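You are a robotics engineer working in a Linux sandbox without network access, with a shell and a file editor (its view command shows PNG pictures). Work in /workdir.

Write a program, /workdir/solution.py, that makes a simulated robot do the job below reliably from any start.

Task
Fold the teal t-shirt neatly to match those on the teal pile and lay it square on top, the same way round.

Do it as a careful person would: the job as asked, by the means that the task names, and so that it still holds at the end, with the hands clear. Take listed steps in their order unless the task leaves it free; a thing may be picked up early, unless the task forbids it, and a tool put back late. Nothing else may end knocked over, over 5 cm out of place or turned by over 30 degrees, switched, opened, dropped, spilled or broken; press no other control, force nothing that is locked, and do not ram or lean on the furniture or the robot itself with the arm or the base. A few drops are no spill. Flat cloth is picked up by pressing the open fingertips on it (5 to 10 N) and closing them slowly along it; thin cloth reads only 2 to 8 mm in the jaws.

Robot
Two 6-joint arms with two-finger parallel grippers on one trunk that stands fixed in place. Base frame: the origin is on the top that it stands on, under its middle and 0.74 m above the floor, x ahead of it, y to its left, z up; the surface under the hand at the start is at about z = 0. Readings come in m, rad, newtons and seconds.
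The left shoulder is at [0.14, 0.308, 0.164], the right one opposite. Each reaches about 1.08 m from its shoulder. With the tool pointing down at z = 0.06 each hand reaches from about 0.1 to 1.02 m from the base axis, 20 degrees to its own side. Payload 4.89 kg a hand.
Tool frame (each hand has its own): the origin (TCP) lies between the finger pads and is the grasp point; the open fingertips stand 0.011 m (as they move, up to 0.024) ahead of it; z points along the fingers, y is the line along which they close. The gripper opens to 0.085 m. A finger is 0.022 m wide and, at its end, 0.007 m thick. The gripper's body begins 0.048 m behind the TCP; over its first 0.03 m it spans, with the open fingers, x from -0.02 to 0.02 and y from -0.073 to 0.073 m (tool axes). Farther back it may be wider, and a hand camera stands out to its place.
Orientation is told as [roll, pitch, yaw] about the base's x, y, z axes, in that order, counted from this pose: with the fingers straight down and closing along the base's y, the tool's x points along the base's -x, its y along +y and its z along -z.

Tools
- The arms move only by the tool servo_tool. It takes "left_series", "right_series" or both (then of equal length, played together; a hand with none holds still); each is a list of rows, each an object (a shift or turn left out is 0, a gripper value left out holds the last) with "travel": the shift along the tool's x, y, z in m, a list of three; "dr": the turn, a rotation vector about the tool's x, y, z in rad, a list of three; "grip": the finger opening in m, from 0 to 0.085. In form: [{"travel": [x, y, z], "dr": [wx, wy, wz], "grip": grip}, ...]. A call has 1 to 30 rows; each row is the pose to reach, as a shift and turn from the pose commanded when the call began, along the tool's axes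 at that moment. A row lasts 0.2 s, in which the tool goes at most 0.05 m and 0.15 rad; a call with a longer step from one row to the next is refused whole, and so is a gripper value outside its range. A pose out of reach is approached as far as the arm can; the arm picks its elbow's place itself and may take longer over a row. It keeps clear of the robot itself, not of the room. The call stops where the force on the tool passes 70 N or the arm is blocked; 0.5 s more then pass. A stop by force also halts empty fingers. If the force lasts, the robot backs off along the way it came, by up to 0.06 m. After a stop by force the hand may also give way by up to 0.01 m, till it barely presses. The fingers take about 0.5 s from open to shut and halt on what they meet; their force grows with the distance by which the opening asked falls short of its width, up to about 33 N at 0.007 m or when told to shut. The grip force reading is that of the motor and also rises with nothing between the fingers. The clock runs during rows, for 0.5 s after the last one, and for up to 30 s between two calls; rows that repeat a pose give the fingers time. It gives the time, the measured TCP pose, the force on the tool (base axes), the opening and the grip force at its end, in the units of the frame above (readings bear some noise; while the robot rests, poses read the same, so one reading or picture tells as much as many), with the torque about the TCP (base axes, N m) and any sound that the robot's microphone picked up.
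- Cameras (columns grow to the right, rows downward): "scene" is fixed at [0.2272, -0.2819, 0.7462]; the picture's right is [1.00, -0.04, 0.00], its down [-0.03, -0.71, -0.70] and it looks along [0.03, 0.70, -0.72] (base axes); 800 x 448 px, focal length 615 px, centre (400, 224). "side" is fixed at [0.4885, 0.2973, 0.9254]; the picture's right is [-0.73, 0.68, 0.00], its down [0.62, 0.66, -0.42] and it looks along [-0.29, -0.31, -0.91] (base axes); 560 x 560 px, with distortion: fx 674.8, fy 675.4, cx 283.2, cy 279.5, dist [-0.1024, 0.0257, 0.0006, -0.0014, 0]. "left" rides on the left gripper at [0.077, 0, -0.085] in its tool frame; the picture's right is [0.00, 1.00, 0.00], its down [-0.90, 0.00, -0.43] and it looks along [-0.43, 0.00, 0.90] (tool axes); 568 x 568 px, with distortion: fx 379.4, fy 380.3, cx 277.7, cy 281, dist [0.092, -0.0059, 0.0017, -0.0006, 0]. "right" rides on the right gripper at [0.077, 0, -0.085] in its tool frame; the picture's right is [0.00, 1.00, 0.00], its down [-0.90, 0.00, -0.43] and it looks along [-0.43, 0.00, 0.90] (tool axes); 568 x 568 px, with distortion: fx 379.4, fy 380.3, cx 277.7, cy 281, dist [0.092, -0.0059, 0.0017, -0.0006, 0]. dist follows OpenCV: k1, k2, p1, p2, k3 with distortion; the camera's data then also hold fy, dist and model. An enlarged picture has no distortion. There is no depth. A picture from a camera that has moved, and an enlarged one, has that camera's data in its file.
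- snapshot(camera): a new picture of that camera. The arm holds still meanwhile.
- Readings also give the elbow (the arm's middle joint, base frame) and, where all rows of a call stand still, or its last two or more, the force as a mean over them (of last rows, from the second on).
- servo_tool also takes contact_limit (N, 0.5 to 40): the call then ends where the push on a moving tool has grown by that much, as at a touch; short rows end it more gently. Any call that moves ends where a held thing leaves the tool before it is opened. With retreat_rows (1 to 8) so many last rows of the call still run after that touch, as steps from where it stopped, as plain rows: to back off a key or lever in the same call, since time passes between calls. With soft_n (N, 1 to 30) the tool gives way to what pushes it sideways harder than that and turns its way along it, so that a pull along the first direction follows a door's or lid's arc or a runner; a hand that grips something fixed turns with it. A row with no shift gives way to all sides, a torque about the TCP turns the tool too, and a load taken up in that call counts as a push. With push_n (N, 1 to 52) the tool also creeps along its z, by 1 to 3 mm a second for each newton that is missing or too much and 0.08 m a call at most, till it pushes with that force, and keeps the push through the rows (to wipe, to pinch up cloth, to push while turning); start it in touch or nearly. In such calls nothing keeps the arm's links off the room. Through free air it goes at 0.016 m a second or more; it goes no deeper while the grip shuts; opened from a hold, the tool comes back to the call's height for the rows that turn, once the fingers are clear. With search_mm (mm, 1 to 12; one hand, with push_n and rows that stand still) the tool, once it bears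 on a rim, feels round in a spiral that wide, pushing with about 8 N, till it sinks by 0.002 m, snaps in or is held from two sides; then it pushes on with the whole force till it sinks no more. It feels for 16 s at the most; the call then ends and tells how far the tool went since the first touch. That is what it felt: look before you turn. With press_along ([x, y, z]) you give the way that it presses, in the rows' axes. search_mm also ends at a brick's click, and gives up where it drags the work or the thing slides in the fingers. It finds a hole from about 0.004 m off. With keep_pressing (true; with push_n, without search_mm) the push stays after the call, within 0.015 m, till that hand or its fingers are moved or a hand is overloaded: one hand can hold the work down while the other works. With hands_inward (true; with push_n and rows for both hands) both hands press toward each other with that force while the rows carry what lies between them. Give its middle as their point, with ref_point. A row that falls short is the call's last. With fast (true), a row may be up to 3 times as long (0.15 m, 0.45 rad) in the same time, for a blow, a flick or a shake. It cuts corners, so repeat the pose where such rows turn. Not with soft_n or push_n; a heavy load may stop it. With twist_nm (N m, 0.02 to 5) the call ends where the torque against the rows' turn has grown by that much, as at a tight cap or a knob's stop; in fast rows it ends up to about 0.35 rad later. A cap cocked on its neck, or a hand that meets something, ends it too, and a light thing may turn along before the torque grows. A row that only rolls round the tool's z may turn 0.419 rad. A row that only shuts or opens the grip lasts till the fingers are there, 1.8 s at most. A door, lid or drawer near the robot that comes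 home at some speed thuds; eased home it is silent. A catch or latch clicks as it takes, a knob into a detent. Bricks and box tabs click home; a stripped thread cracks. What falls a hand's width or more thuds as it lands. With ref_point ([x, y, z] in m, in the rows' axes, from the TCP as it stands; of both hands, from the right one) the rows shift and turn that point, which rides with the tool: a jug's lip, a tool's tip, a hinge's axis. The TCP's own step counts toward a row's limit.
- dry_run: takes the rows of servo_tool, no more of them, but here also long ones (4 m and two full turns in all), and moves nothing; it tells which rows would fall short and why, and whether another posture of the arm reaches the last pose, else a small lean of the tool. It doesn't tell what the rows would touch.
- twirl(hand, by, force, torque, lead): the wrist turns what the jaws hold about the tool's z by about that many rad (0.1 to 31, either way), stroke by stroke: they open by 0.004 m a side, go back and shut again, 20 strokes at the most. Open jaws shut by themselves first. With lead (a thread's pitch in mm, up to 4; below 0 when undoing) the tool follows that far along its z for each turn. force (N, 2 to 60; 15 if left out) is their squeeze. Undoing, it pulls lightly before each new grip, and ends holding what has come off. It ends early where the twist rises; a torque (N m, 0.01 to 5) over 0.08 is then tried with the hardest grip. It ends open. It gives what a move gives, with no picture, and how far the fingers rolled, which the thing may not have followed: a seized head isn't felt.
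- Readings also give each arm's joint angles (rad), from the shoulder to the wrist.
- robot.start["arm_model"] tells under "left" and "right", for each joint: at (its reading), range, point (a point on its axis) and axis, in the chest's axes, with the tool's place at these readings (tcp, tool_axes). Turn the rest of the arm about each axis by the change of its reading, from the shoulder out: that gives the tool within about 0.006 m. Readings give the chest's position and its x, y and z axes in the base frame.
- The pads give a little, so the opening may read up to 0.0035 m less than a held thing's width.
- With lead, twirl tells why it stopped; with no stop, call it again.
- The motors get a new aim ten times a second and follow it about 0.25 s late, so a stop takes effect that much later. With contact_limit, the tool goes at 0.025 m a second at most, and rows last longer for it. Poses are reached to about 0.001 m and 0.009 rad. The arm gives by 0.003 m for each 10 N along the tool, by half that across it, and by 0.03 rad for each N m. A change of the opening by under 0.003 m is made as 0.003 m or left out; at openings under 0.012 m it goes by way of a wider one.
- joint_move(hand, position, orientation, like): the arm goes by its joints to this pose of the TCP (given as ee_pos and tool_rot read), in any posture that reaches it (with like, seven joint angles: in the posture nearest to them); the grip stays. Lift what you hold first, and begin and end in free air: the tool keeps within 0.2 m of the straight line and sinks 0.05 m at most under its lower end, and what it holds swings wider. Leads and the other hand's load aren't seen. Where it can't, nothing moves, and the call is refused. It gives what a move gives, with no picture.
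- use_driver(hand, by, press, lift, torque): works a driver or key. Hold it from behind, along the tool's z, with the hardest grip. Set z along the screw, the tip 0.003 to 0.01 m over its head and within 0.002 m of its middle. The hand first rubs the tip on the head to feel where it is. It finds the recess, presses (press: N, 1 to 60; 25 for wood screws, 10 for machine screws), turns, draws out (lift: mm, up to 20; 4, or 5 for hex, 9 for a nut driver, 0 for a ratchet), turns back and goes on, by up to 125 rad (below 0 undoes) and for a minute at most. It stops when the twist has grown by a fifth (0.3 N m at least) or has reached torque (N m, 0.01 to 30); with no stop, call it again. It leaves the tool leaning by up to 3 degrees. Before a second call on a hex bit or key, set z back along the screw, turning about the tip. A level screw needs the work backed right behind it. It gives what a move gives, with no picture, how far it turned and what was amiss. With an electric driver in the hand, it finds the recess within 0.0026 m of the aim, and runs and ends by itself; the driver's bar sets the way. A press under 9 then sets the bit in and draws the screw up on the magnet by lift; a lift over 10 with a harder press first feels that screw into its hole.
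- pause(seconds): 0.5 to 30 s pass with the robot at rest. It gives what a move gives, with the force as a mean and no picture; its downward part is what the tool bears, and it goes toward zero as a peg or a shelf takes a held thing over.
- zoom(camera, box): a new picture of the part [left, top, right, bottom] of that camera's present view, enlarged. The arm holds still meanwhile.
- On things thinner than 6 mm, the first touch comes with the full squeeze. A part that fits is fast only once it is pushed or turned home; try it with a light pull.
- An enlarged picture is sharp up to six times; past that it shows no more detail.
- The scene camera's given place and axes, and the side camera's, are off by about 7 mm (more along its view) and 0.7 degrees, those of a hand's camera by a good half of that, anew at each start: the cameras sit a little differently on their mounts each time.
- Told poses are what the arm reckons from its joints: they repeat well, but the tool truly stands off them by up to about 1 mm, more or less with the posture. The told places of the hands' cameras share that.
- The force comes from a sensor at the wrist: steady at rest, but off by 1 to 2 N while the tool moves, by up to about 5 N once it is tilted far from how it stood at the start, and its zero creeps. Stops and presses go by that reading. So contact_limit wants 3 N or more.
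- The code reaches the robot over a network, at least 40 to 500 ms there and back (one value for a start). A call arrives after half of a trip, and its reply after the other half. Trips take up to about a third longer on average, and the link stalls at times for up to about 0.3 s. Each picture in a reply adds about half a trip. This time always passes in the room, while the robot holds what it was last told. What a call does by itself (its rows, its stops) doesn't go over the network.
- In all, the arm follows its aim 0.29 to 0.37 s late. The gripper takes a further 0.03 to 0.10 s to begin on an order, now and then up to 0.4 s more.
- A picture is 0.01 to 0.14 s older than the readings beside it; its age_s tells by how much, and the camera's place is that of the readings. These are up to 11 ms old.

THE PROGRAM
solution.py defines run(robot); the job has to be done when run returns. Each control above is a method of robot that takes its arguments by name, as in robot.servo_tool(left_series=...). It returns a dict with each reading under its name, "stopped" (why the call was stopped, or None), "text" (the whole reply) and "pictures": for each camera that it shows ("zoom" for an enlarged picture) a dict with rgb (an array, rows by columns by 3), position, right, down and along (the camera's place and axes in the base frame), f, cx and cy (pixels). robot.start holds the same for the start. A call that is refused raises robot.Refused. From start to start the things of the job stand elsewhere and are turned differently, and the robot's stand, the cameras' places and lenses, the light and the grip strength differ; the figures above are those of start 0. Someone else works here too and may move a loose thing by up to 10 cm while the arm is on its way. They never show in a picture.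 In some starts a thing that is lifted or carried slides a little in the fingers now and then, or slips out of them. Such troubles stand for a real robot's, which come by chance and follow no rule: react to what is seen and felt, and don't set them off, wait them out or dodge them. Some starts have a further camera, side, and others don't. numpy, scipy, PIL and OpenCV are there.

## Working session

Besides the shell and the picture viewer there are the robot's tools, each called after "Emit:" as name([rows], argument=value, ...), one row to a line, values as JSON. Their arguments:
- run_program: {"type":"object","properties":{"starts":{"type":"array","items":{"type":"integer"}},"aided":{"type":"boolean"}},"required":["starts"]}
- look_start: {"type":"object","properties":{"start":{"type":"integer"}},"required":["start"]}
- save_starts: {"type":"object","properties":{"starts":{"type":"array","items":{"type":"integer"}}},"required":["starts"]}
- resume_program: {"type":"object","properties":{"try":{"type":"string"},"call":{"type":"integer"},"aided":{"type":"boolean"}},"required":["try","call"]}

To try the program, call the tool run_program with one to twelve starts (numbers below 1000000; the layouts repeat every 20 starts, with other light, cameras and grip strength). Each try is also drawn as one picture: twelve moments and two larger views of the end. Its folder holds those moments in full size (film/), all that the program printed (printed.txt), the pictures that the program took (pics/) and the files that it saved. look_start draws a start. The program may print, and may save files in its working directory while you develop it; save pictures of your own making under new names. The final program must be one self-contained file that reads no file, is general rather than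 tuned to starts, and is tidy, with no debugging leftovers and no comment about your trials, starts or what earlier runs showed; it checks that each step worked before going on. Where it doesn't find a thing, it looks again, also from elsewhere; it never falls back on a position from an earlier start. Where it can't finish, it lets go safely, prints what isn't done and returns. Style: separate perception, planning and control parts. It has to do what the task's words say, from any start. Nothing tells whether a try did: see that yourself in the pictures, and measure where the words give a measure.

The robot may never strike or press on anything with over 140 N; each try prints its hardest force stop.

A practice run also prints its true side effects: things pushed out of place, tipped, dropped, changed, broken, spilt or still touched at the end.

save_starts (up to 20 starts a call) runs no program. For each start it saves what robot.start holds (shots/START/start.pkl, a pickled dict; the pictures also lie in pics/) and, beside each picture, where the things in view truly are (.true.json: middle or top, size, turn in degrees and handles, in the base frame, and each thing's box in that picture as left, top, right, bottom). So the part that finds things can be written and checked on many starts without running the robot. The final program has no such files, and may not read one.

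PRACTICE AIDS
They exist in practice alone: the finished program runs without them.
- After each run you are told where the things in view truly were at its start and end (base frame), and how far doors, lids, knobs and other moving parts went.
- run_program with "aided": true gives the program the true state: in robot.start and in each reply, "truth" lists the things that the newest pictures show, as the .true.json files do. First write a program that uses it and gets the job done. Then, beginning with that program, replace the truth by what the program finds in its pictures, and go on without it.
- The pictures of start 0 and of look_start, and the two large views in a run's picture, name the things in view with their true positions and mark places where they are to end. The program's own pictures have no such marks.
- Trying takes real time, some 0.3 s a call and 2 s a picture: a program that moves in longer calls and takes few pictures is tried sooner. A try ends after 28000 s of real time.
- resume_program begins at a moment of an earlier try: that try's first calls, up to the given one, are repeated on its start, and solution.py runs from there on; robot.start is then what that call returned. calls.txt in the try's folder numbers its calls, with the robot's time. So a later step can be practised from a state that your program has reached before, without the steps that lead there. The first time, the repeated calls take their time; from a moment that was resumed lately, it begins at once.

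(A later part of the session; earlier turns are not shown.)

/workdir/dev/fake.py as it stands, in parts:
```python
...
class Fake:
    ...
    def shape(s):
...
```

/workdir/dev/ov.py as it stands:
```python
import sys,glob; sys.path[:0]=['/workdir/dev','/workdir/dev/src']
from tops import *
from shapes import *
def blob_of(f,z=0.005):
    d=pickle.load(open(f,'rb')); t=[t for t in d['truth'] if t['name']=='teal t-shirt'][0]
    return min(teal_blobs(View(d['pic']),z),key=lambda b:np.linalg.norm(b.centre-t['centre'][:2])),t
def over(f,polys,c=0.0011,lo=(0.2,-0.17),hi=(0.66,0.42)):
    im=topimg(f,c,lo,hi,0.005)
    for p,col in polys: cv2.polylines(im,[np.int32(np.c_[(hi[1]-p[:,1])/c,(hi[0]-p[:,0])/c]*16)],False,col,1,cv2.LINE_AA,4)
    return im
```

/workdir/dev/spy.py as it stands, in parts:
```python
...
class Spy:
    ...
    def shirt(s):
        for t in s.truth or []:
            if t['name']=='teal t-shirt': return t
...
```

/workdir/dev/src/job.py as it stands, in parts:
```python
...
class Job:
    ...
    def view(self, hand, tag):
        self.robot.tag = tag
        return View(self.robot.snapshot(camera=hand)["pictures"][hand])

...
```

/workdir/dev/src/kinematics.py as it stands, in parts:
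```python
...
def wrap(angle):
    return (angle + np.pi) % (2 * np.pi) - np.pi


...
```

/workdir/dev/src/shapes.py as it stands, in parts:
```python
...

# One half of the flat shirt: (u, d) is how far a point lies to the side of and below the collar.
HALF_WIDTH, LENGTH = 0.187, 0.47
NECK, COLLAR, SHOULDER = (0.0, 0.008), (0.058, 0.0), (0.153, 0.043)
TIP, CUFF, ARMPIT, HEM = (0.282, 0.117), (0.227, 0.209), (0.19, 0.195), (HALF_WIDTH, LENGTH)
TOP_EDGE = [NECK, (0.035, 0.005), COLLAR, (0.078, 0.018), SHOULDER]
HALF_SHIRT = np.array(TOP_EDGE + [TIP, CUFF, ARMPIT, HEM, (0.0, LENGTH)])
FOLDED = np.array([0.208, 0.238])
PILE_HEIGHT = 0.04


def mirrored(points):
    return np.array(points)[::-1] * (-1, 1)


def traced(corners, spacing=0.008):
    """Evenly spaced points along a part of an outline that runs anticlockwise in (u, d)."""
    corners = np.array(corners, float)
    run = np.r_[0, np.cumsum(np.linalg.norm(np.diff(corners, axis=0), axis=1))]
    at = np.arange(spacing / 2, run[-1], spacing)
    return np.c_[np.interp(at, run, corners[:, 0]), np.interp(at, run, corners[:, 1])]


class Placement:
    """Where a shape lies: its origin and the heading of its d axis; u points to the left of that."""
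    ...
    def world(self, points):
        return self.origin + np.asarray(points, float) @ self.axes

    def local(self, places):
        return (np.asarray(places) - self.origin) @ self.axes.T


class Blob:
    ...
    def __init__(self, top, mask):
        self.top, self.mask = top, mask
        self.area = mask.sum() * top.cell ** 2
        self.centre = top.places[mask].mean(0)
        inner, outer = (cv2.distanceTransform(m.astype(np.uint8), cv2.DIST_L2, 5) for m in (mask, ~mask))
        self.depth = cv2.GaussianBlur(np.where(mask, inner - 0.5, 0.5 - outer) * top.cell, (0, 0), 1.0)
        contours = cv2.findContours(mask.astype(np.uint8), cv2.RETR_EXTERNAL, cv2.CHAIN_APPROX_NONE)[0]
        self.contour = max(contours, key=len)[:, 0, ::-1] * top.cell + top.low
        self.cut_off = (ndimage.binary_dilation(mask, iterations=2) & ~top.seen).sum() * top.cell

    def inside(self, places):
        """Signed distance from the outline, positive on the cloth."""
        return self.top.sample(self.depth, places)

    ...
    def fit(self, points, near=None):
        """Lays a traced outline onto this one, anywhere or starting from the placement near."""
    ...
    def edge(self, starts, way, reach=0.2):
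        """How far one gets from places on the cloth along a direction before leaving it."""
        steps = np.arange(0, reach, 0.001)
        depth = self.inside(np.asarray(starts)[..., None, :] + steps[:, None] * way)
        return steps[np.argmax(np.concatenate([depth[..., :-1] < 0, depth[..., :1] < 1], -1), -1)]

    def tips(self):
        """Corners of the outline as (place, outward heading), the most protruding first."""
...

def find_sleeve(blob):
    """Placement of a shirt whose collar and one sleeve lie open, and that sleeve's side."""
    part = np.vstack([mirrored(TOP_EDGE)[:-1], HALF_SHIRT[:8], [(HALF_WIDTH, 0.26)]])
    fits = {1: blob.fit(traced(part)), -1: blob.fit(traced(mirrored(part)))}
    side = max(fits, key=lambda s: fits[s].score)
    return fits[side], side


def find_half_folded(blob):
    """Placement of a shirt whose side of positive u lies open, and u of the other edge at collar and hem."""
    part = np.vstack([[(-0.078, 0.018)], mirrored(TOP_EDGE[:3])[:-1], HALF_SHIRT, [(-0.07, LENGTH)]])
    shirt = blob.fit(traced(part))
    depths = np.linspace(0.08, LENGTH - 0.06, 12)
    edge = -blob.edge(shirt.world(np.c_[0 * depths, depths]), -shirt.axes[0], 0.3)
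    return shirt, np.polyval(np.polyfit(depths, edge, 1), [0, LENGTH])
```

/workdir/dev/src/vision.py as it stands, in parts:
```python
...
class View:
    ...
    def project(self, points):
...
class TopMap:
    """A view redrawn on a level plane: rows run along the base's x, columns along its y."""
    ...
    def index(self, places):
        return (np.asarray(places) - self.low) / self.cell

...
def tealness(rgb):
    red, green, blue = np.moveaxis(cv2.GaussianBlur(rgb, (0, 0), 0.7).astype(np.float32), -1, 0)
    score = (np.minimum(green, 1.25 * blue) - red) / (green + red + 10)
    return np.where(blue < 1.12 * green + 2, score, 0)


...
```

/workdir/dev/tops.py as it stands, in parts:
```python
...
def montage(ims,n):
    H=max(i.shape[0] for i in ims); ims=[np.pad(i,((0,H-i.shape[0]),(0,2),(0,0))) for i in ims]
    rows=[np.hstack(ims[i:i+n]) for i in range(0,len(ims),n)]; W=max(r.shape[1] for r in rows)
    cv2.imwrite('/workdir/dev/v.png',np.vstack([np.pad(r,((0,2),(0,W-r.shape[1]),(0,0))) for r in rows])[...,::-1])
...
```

View /workdir/dev/v.png

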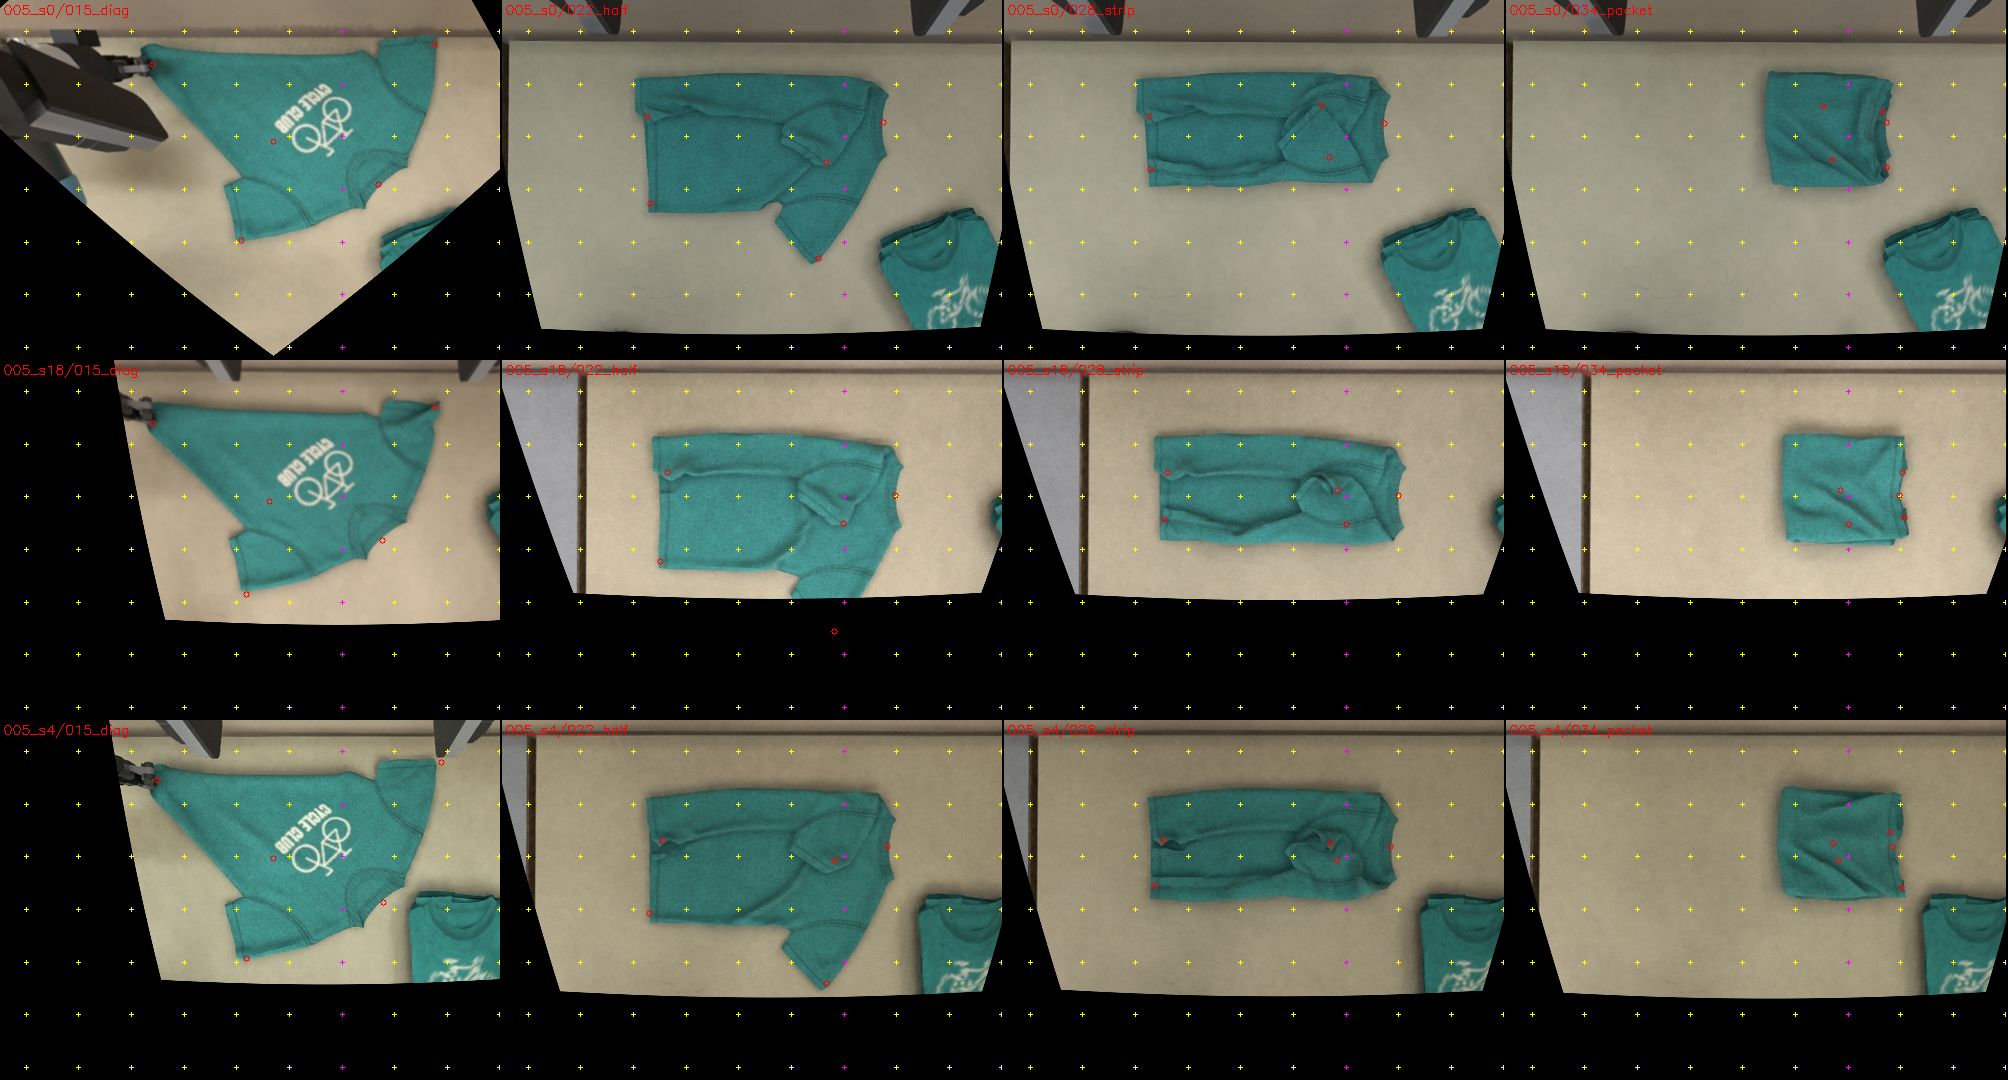

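```bash
cd /workdir/dev; cp -r src src_005; cd src
python - <<'E'
import re
s=open('shapes.py').read()
a=s.index('# One half'); b=s.index('def mirrored')
s=s[:a]+'''# One half of the flat shirt: (u, d) is how far a point lies to the side of and below the collar.
HALF_WIDTH, LENGTH = 0.177, 0.47
TIP, HEM = (0.273, 0.112), (0.173, LENGTH)
NECKLINE = [(0.0, 0.01), (0.035, 0.007), (0.055, 0.0), (0.077, 0.017)]
SLEEVE = [(0.163, 0.045), TIP, (0.22, 0.205), (0.181, 0.198)]
HALF_SHIRT = np.array(NECKLINE + SLEEVE + [(0.179, 0.36), HEM, (0.0, LENGTH)])
FOLDED = np.array([0.208, 0.238])
PILE_HEIGHT = 0.04


'''+s[b:]
a=s.index('def find_sleeve')
s=s[:a]+'''def find_sleeve(blob):
    """Placement of a shirt whose collar and one sleeve lie open, and that sleeve's side."""
    part = np.vstack([mirrored(NECKLINE)[:-1], NECKLINE, SLEEVE])
    fits = {1: blob.fit(traced(part, 0.006)), -1: blob.fit(traced(mirrored(part), 0.006))}
    side = max(fits, key=lambda s: fits[s].score)
    return fits[side], side


def find_corner(blob, near, length=0.05):
    """Placement of a square corner, with the cloth between its u and d axes."""
    return blob.fit(traced([(0, length), (0, 0), (length, 0)], 0.004), near)


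def find_hem_corner(blob, shirt, side):
    """Placement of the shirt as its hem corner on one side tells it."""
    part = np.array([(0.178, LENGTH - 0.1), HEM, (0.09, LENGTH)])
    return blob.fit(traced(part if side > 0 else mirrored(part), 0.004), shirt)


def corner_marks(blob, tip, angle):
    """How square a corner is, how plainly a seam shows along either edge, and how creased it is."""
    corner = find_corner(blob, Placement(tip, angle + 0.75 * np.pi))
    steps = np.arange(-0.01, 0.07, 0.001)
    places = corner.world(np.stack(np.meshgrid(steps, steps, indexing="ij"), -1))
    pixels = blob.top.view.project(np.dstack([places, np.full(places.shape[:2], blob.top.z)])).astype(np.float32)
    patch = cv2.remap(blob.top.view.rgb, pixels[..., 0], pixels[..., 1], cv2.INTER_LINEAR)
    shade = np.log(patch[..., 1:].mean(-1) + 5)
    dip = ndimage.gaussian_filter(shade, 3.5) - ndimage.gaussian_filter(shade, 0.8)
    return (corner.score, dip[35:62, 20:32].mean(0).max(), dip[20:32, 35:62].mean(1).max(),
            np.percentile(np.abs(dip[32:62, 32:62]), 97))


def corner_lies_open(blob, tip, angle):
    """Whether a tip is a single, untwisted corner: its hem seam then shows on its right."""
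    score, seam, other, creases = corner_marks(blob, tip, angle)
    return score > 0.92 and seam > max(1.6 * other, 1.1 * creases)


def far_crease(blob, shirt):
    """The edge opposite the open side: a placement on it, level with the collar, and how crooked it is."""
    depths = np.linspace(0.07, LENGTH - 0.05, 15)
    reach = blob.edge(shirt.world(np.c_[0 * depths, depths]), -shirt.axes[0], 0.3)
    slope, first = np.polyfit(depths, reach, 1)
    crease = Placement(shirt.world((-first, 0)), shirt.angle - np.arctan(slope))
    return crease, np.abs(reach - first - slope * depths).max()


def mismatch(blob, view, place):
    """Share of the surroundings of a place in which a close view contradicts a blob."""
    top = TopMap(view, blob.top.z, place - 0.09, place + 0.09, 0.003)
    depth = blob.inside(top.places)
    clear = top.seen & (top.pixels[..., 1] < 0.5 * len(view.rgb)) & (np.abs(depth) > 0.015)
    return ((tealness(top.rgb) > 0.5 * blob.tealness) != (depth > 0))[clear].sum() / (clear.sum() + 50)
'''
s=s.replace('''        self.centre = top.places[mask].mean(0)
''','''        self.centre = top.places[mask].mean(0)
        self.tealness = np.median(tealness(top.rgb)[mask])
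''')
open('shapes.py','w').write(s)
E
cd /workdir; cat > /tmp/t.py <<'E'
import sys; sys.path[:0]=['/workdir/dev']
from ov import *
import glob
for f in sorted(glob.glob('runs/005_start*/*_tail.pkl')):
    b,t=blob_of(f); tip,a=max(b.tips(),key=lambda t:t[0][1])
    print(f[5:17],np.round(corner_marks(b,tip,a),3),corner_lies_open(b,tip,a))
ims=[]
for f in sorted(glob.glob('runs/005_start*/*_half.pkl')):
    b,t=blob_of(f); s,side=find_sleeve(b); c,cr=far_crease(b,s)
    near=Placement(c.world((c.local(s.origin)[0],0)),c.angle)
    h=find_hem_corner(b,near,1)
    print(f[5:17],'score %.2f side %d turn %.2f c %.3f crook %.3f | hem score %.2f'%(s.score,side,wrap(s.angle-c.angle),c.local(s.origin)[0],cr,h.score),np.round(c.local(h.world(HEM)),3),'%.2f'%wrap(h.angle-c.angle),'cut %.3f'%b.cut_off,'area %.4f'%b.area)
    ims.append(over(f,[(s.world(np.vstack([mirrored(NECKLINE),NECKLINE,SLEEVE])),(255,0,0)),(h.world([(0.178,.37),HEM,(.09,LENGTH)]),(255,255,0)),(c.world([(0,0),(0,.47)]),(0,0,255))],c=0.0014))
montage(ims,4)
for f in sorted(glob.glob('runs/005_start*/*_diag.pkl')):
    b,t=blob_of(f); s,side=find_sleeve(b); print(f[5:17],'%.2f'%s.score,side,end='; ')
for f in sorted(glob.glob('runs/005_start*/*_heap.pkl')):
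    b,t=blob_of(f); s,side=find_sleeve(b); print(f[5:17],'%.2f'%s.score,side,end='; ')
E
python /tmp/t.py
```

```text
005_start0/0 [0.949 0.068 0.017 0.039] True
005_start1/0 [0.953 0.001 0.062 0.056] False
005_start12/ [0.948 0.069 0.014 0.042] True
005_start15/ [0.945 0.06  0.082 0.235] False
005_start16/ [0.958 0.069 0.018 0.04 ] True
005_start18/ [0.941 0.065 0.013 0.037] True
005_start2/0 [0.856 0.019 0.026 0.123] False
005_start3/0 [0.954 0.066 0.012 0.031] True
005_start4/0 [0.959 0.063 0.022 0.04 ] True
005_start6/0 [0.765 0.001 0.015 0.072] False
005_start7/0 [0.804 0.003 0.118 0.106] FalseTraceback (most recent call last):
  File "/tmp/t.py", line 5, in <module>
    b,t=blob_of(f); tip,a=max(b.tips(),key=lambda t:t[0][1])
        ~~~~~~~^^^
  File "/workdir/dev/ov.py", line 6, in blob_of
    return min(teal_blobs(View(d['pic']),z),key=lambda b:np.linalg.norm(b.centre-t['centre'][:2])),t
           ~~~^^^^^^^^^^^^^^^^^^^^^^^^^^^^^^^^^^^^^^^^^^^^^^^^^^^^^^^^^^^^^^^^^^^^^^^^^^^^^^^^^^^^
ValueError: min() iterable argument is empty
```

View /workdir/dev/v.png

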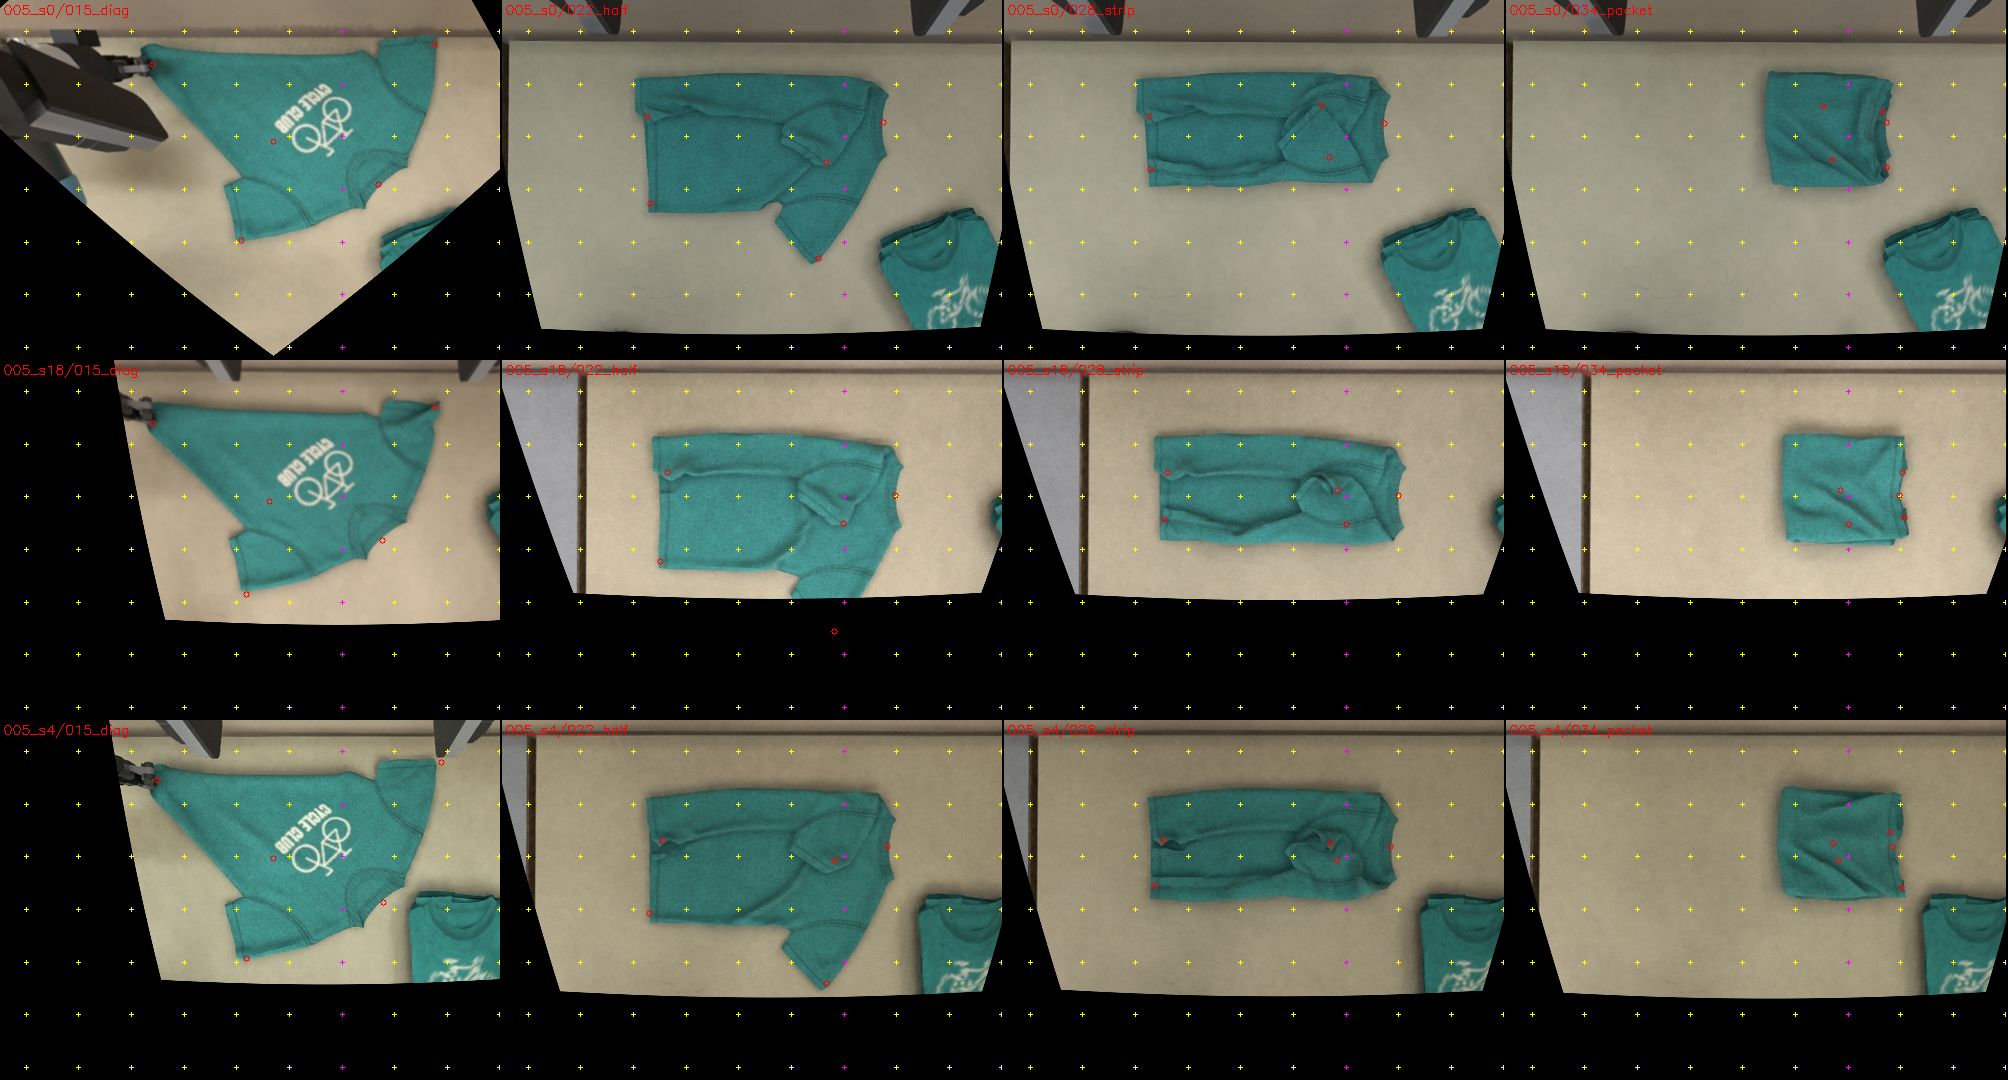

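```bash
cd /workdir; sed -i "s#for f in sorted(glob.glob('runs/005_start\*/\*_tail.pkl')):#for f in []:#" /tmp/t.py; python /tmp/t.py
```

```text
005_start0/0 score 0.80 side 1 turn -0.07 c 0.092 crook 0.006 | hem score 0.97 [0.261 0.459] 0.03 cut 0.000 area 0.1225
005_start1/0 score 0.60 side -1 turn -0.41 c 0.268 crook 0.109 | hem score 0.93 [0.172 0.515] -0.22 cut 0.000 area 0.1012
005_start12/ score 0.67 side 1 turn 0.01 c 0.088 crook 0.006 | hem score 0.97 [0.256 0.449] 0.03 cut 0.000 area 0.1221
005_start15/ score 0.60 side 1 turn -0.60 c 0.199 crook 0.057 | hem score 0.79 [0.156 0.49 ] -1.06 cut 0.228 area 0.1043
005_start16/ score 0.65 side -1 turn -0.76 c 0.259 crook 0.100 | hem score 0.57 [0.365 0.458] 0.00 cut 0.000 area 0.1175
005_start18/ score 0.62 side -1 turn -0.77 c 0.260 crook 0.101 | hem score 0.83 [0.418 0.335] 1.05 cut 0.254 area 0.1203
005_start2/0 score 0.57 side -1 turn -0.47 c 0.271 crook 0.065 | hem score 0.80 [0.168 0.536] -0.37 cut 0.228 area 0.1031
005_start3/0 score 0.79 side 1 turn -0.04 c 0.095 crook 0.007 | hem score 0.94 [0.266 0.453] 0.05 cut 0.000 area 0.1241
005_start4/0 score 0.86 side 1 turn -0.06 c 0.110 crook 0.006 | hem score 0.97 [0.248 0.471] 0.00 cut 0.000 area 0.1260
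005_start6/0 score 0.66 side -1 turn -0.76 c 0.258 crook 0.100 | hem score 0.75 [0.184 0.583] -0.74 cut 0.000 area 0.1164
005_start7/0 score 0.82 side 1 turn -0.00 c 0.090 crook 0.008 | hem score 0.55 [0.22  0.404] -0.11 cut 0.000 area 0.1103
005_start0/0 0.97 1; 005_start1/0 0.95 1; 005_start12/ 0.97 1; 005_start15/ 0.94 1; 005_start16/ 0.97 1; 005_start18/ 0.94 1; 005_start2/0 0.95 1; 005_start3/0 0.97 1; 005_start4/0 0.98 1; 005_start6/0 0.94 1; 005_start7/0 0.94 1; 005_start0/0 0.40 1; 005_start1/0 0.40 1; 005_start12/ 0.41 1; 005_start15/ 0.39 1; 005_start16/ 0.40 1; 005_start18/ 0.49 1; 005_start2/0 0.40 1; 005_start3/0 0.40 1; 005_start4/0 0.41 1; 005_start6/0 0.38 1; 005_start7/0 0.47 1; 005_start9/0 0.50 1; 
```

```bash
cd /workdir/dev/src
python - <<'E'
s=open('shapes.py').read()
a=s.index('def find_sleeve'); b=s.index('def corner_marks')
s=s[:a]+'''def sided(points, side):
    return np.array(points) if side > 0 else mirrored(points)


def find_sleeve(blob):
    """Placement of a shirt whose collar and one sleeve lie open, and that sleeve's side."""
    fits = {side: blob.fit(traced(sided(COLLAR + SLEEVE, side), 0.006)) for side in (1, -1)}
    side = max(fits, key=lambda s: fits[s].score)
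    return fits[side], side


class OpenSide:
    """A shirt with one whole side spread out: its placements as told by collar, sleeve and hem corner."""

    def __init__(self, blob, side):
        self.side = side
        self.whole = blob.fit(traced(sided(COLLAR + SLEEVE + FLANK, side)))
        self.collar, self.sleeve, self.hem = (
            blob.fit(traced(sided(part, side), 0.004), self.whole)
            for part in (COLLAR + [SLEEVE[0]], SLEEVE[:3] + [(0.195, 0.2)], FLANK[:2] + [(0.09, LENGTH)]))
        self.score = min(self.sleeve.score, self.hem.score) * (self.whole.score > 0.35)


'''+s[b:]
s=s.replace('''HALF_SHIRT = np.array(NECKLINE + SLEEVE + [(0.179, 0.36), HEM, (0.0, LENGTH)])''','''COLLAR = [(-u, d) for u, d in NECKLINE[:0:-1]] + NECKLINE
FLANK = [(0.179, 0.36), HEM, (0.0, LENGTH)]
HALF_SHIRT = np.array(NECKLINE + SLEEVE + FLANK)''')
s=s.replace("corner = find_corner(blob, Placement(tip, angle + 0.75 * np.pi))","corner = blob.fit(traced([(0, 0.05), (0, 0), (0.05, 0)], 0.004), Placement(tip, angle + 0.75 * np.pi))")
open('shapes.py','w').write(s)
E
cd /workdir; cat > /tmp/t.py <<'E'
import sys; sys.path[:0]=['/workdir/dev']
from ov import *
import glob
ims=[]
for f in sorted(glob.glob('runs/005_start*/*_half.pkl')):
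    b,t=blob_of(f); o=OpenSide(b,1); c,cr=far_crease(b,o.whole); L=lambda P,p:np.round(c.local(P.world(p)),3)
    print(f[5:17],'scores %.2f %.2f %.2f %.2f (other %.2f) crook %.3f'%(o.whole.score,o.collar.score,o.sleeve.score,o.hem.score,OpenSide(b,-1).score,cr),'collar',L(o.collar,(0,0)),'tip',L(o.sleeve,TIP),'hem',L(o.hem,HEM),'turns',np.round([wrap(p.angle-c.angle) for p in (o.collar,o.sleeve,o.hem)],2),'%.4f'%b.area)
    ims.append(over(f,[(o.collar.world(COLLAR),(255,0,0)),(o.sleeve.world(SLEEVE),(255,0,255)),(o.hem.world(FLANK),(255,255,0)),(c.world([(0,0),(0,.47)]),(0,0,255))],c=0.0014))
montage(ims,4)
E
python /tmp/t.py
```

```text
005_start0/0 scores 0.52 0.93 0.77 0.97 (other 0.75) crook 0.005 collar [0.096 0.003] tip [0.353 0.133] hem [0.261 0.454] turns [-0.05 -0.1   0.03] 0.1225
005_start1/0 scores 0.43 0.72 0.79 0.94 (other 0.78) crook 0.051 collar [0.033 0.075] tip [0.315 0.095] hem [0.206 0.475] turns [ 0.36  0.26 -0.12] 0.1012
005_start12/ scores 0.65 0.89 0.81 0.97 (other 0.88) crook 0.007 collar [0.112 0.01 ] tip [0.359 0.116] hem [0.257 0.456] turns [-0.02 -0.02  0.05] 0.1221
005_start15/ scores 0.41 0.91 0.66 0.85 (other 0.76) crook 0.020 collar [0.096 0.045] tip [0.296 0.094] hem [0.24  0.465] turns [ 0.06  0.25 -0.05] 0.1043
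005_start16/ scores 0.48 0.82 0.76 0.95 (other 0.72) crook 0.007 collar [0.091 0.013] tip [0.344 0.093] hem [0.268 0.434] turns [0.15 0.07 0.11] 0.1175
005_start18/ scores 0.65 0.92 0.53 0.96 (other 0.66) crook 0.007 collar [0.103 0.002] tip [0.319 0.08 ] hem [0.261 0.454] turns [-0.    0.1   0.06] 0.1203
005_start2/0 scores 0.34 0.41 0.68 0.85 (other 0.00) crook 0.061 collar [0.009 0.063] tip [ 0.167 -0.008] hem [0.314 0.372] turns [0.7  0.9  0.52] 0.1031
005_start3/0 scores 0.58 0.94 0.78 0.94 (other 0.17) crook 0.008 collar [0.097 0.002] tip [0.359 0.126] hem [0.265 0.45 ] turns [-0.02 -0.08  0.05] 0.1241
005_start4/0 scores 0.73 0.95 0.81 0.97 (other 0.86) crook 0.007 collar [0.111 0.009] tip [0.375 0.137] hem [0.249 0.473] turns [-0.04 -0.09  0.01] 0.1260
005_start6/0 scores 0.48 0.72 0.67 0.87 (other 0.77) crook 0.010 collar [ 0.115 -0.015] tip [0.341 0.086] hem [0.272 0.407] turns [-0.18  0.13  0.14] 0.1164
005_start7/0 scores 0.47 0.89 0.80 0.62 (other 0.28) crook 0.008 collar [0.092 0.03 ] tip [0.359 0.141] hem [0.239 0.341] turns [ 0.   -0.02 -0.08] 0.1103
```

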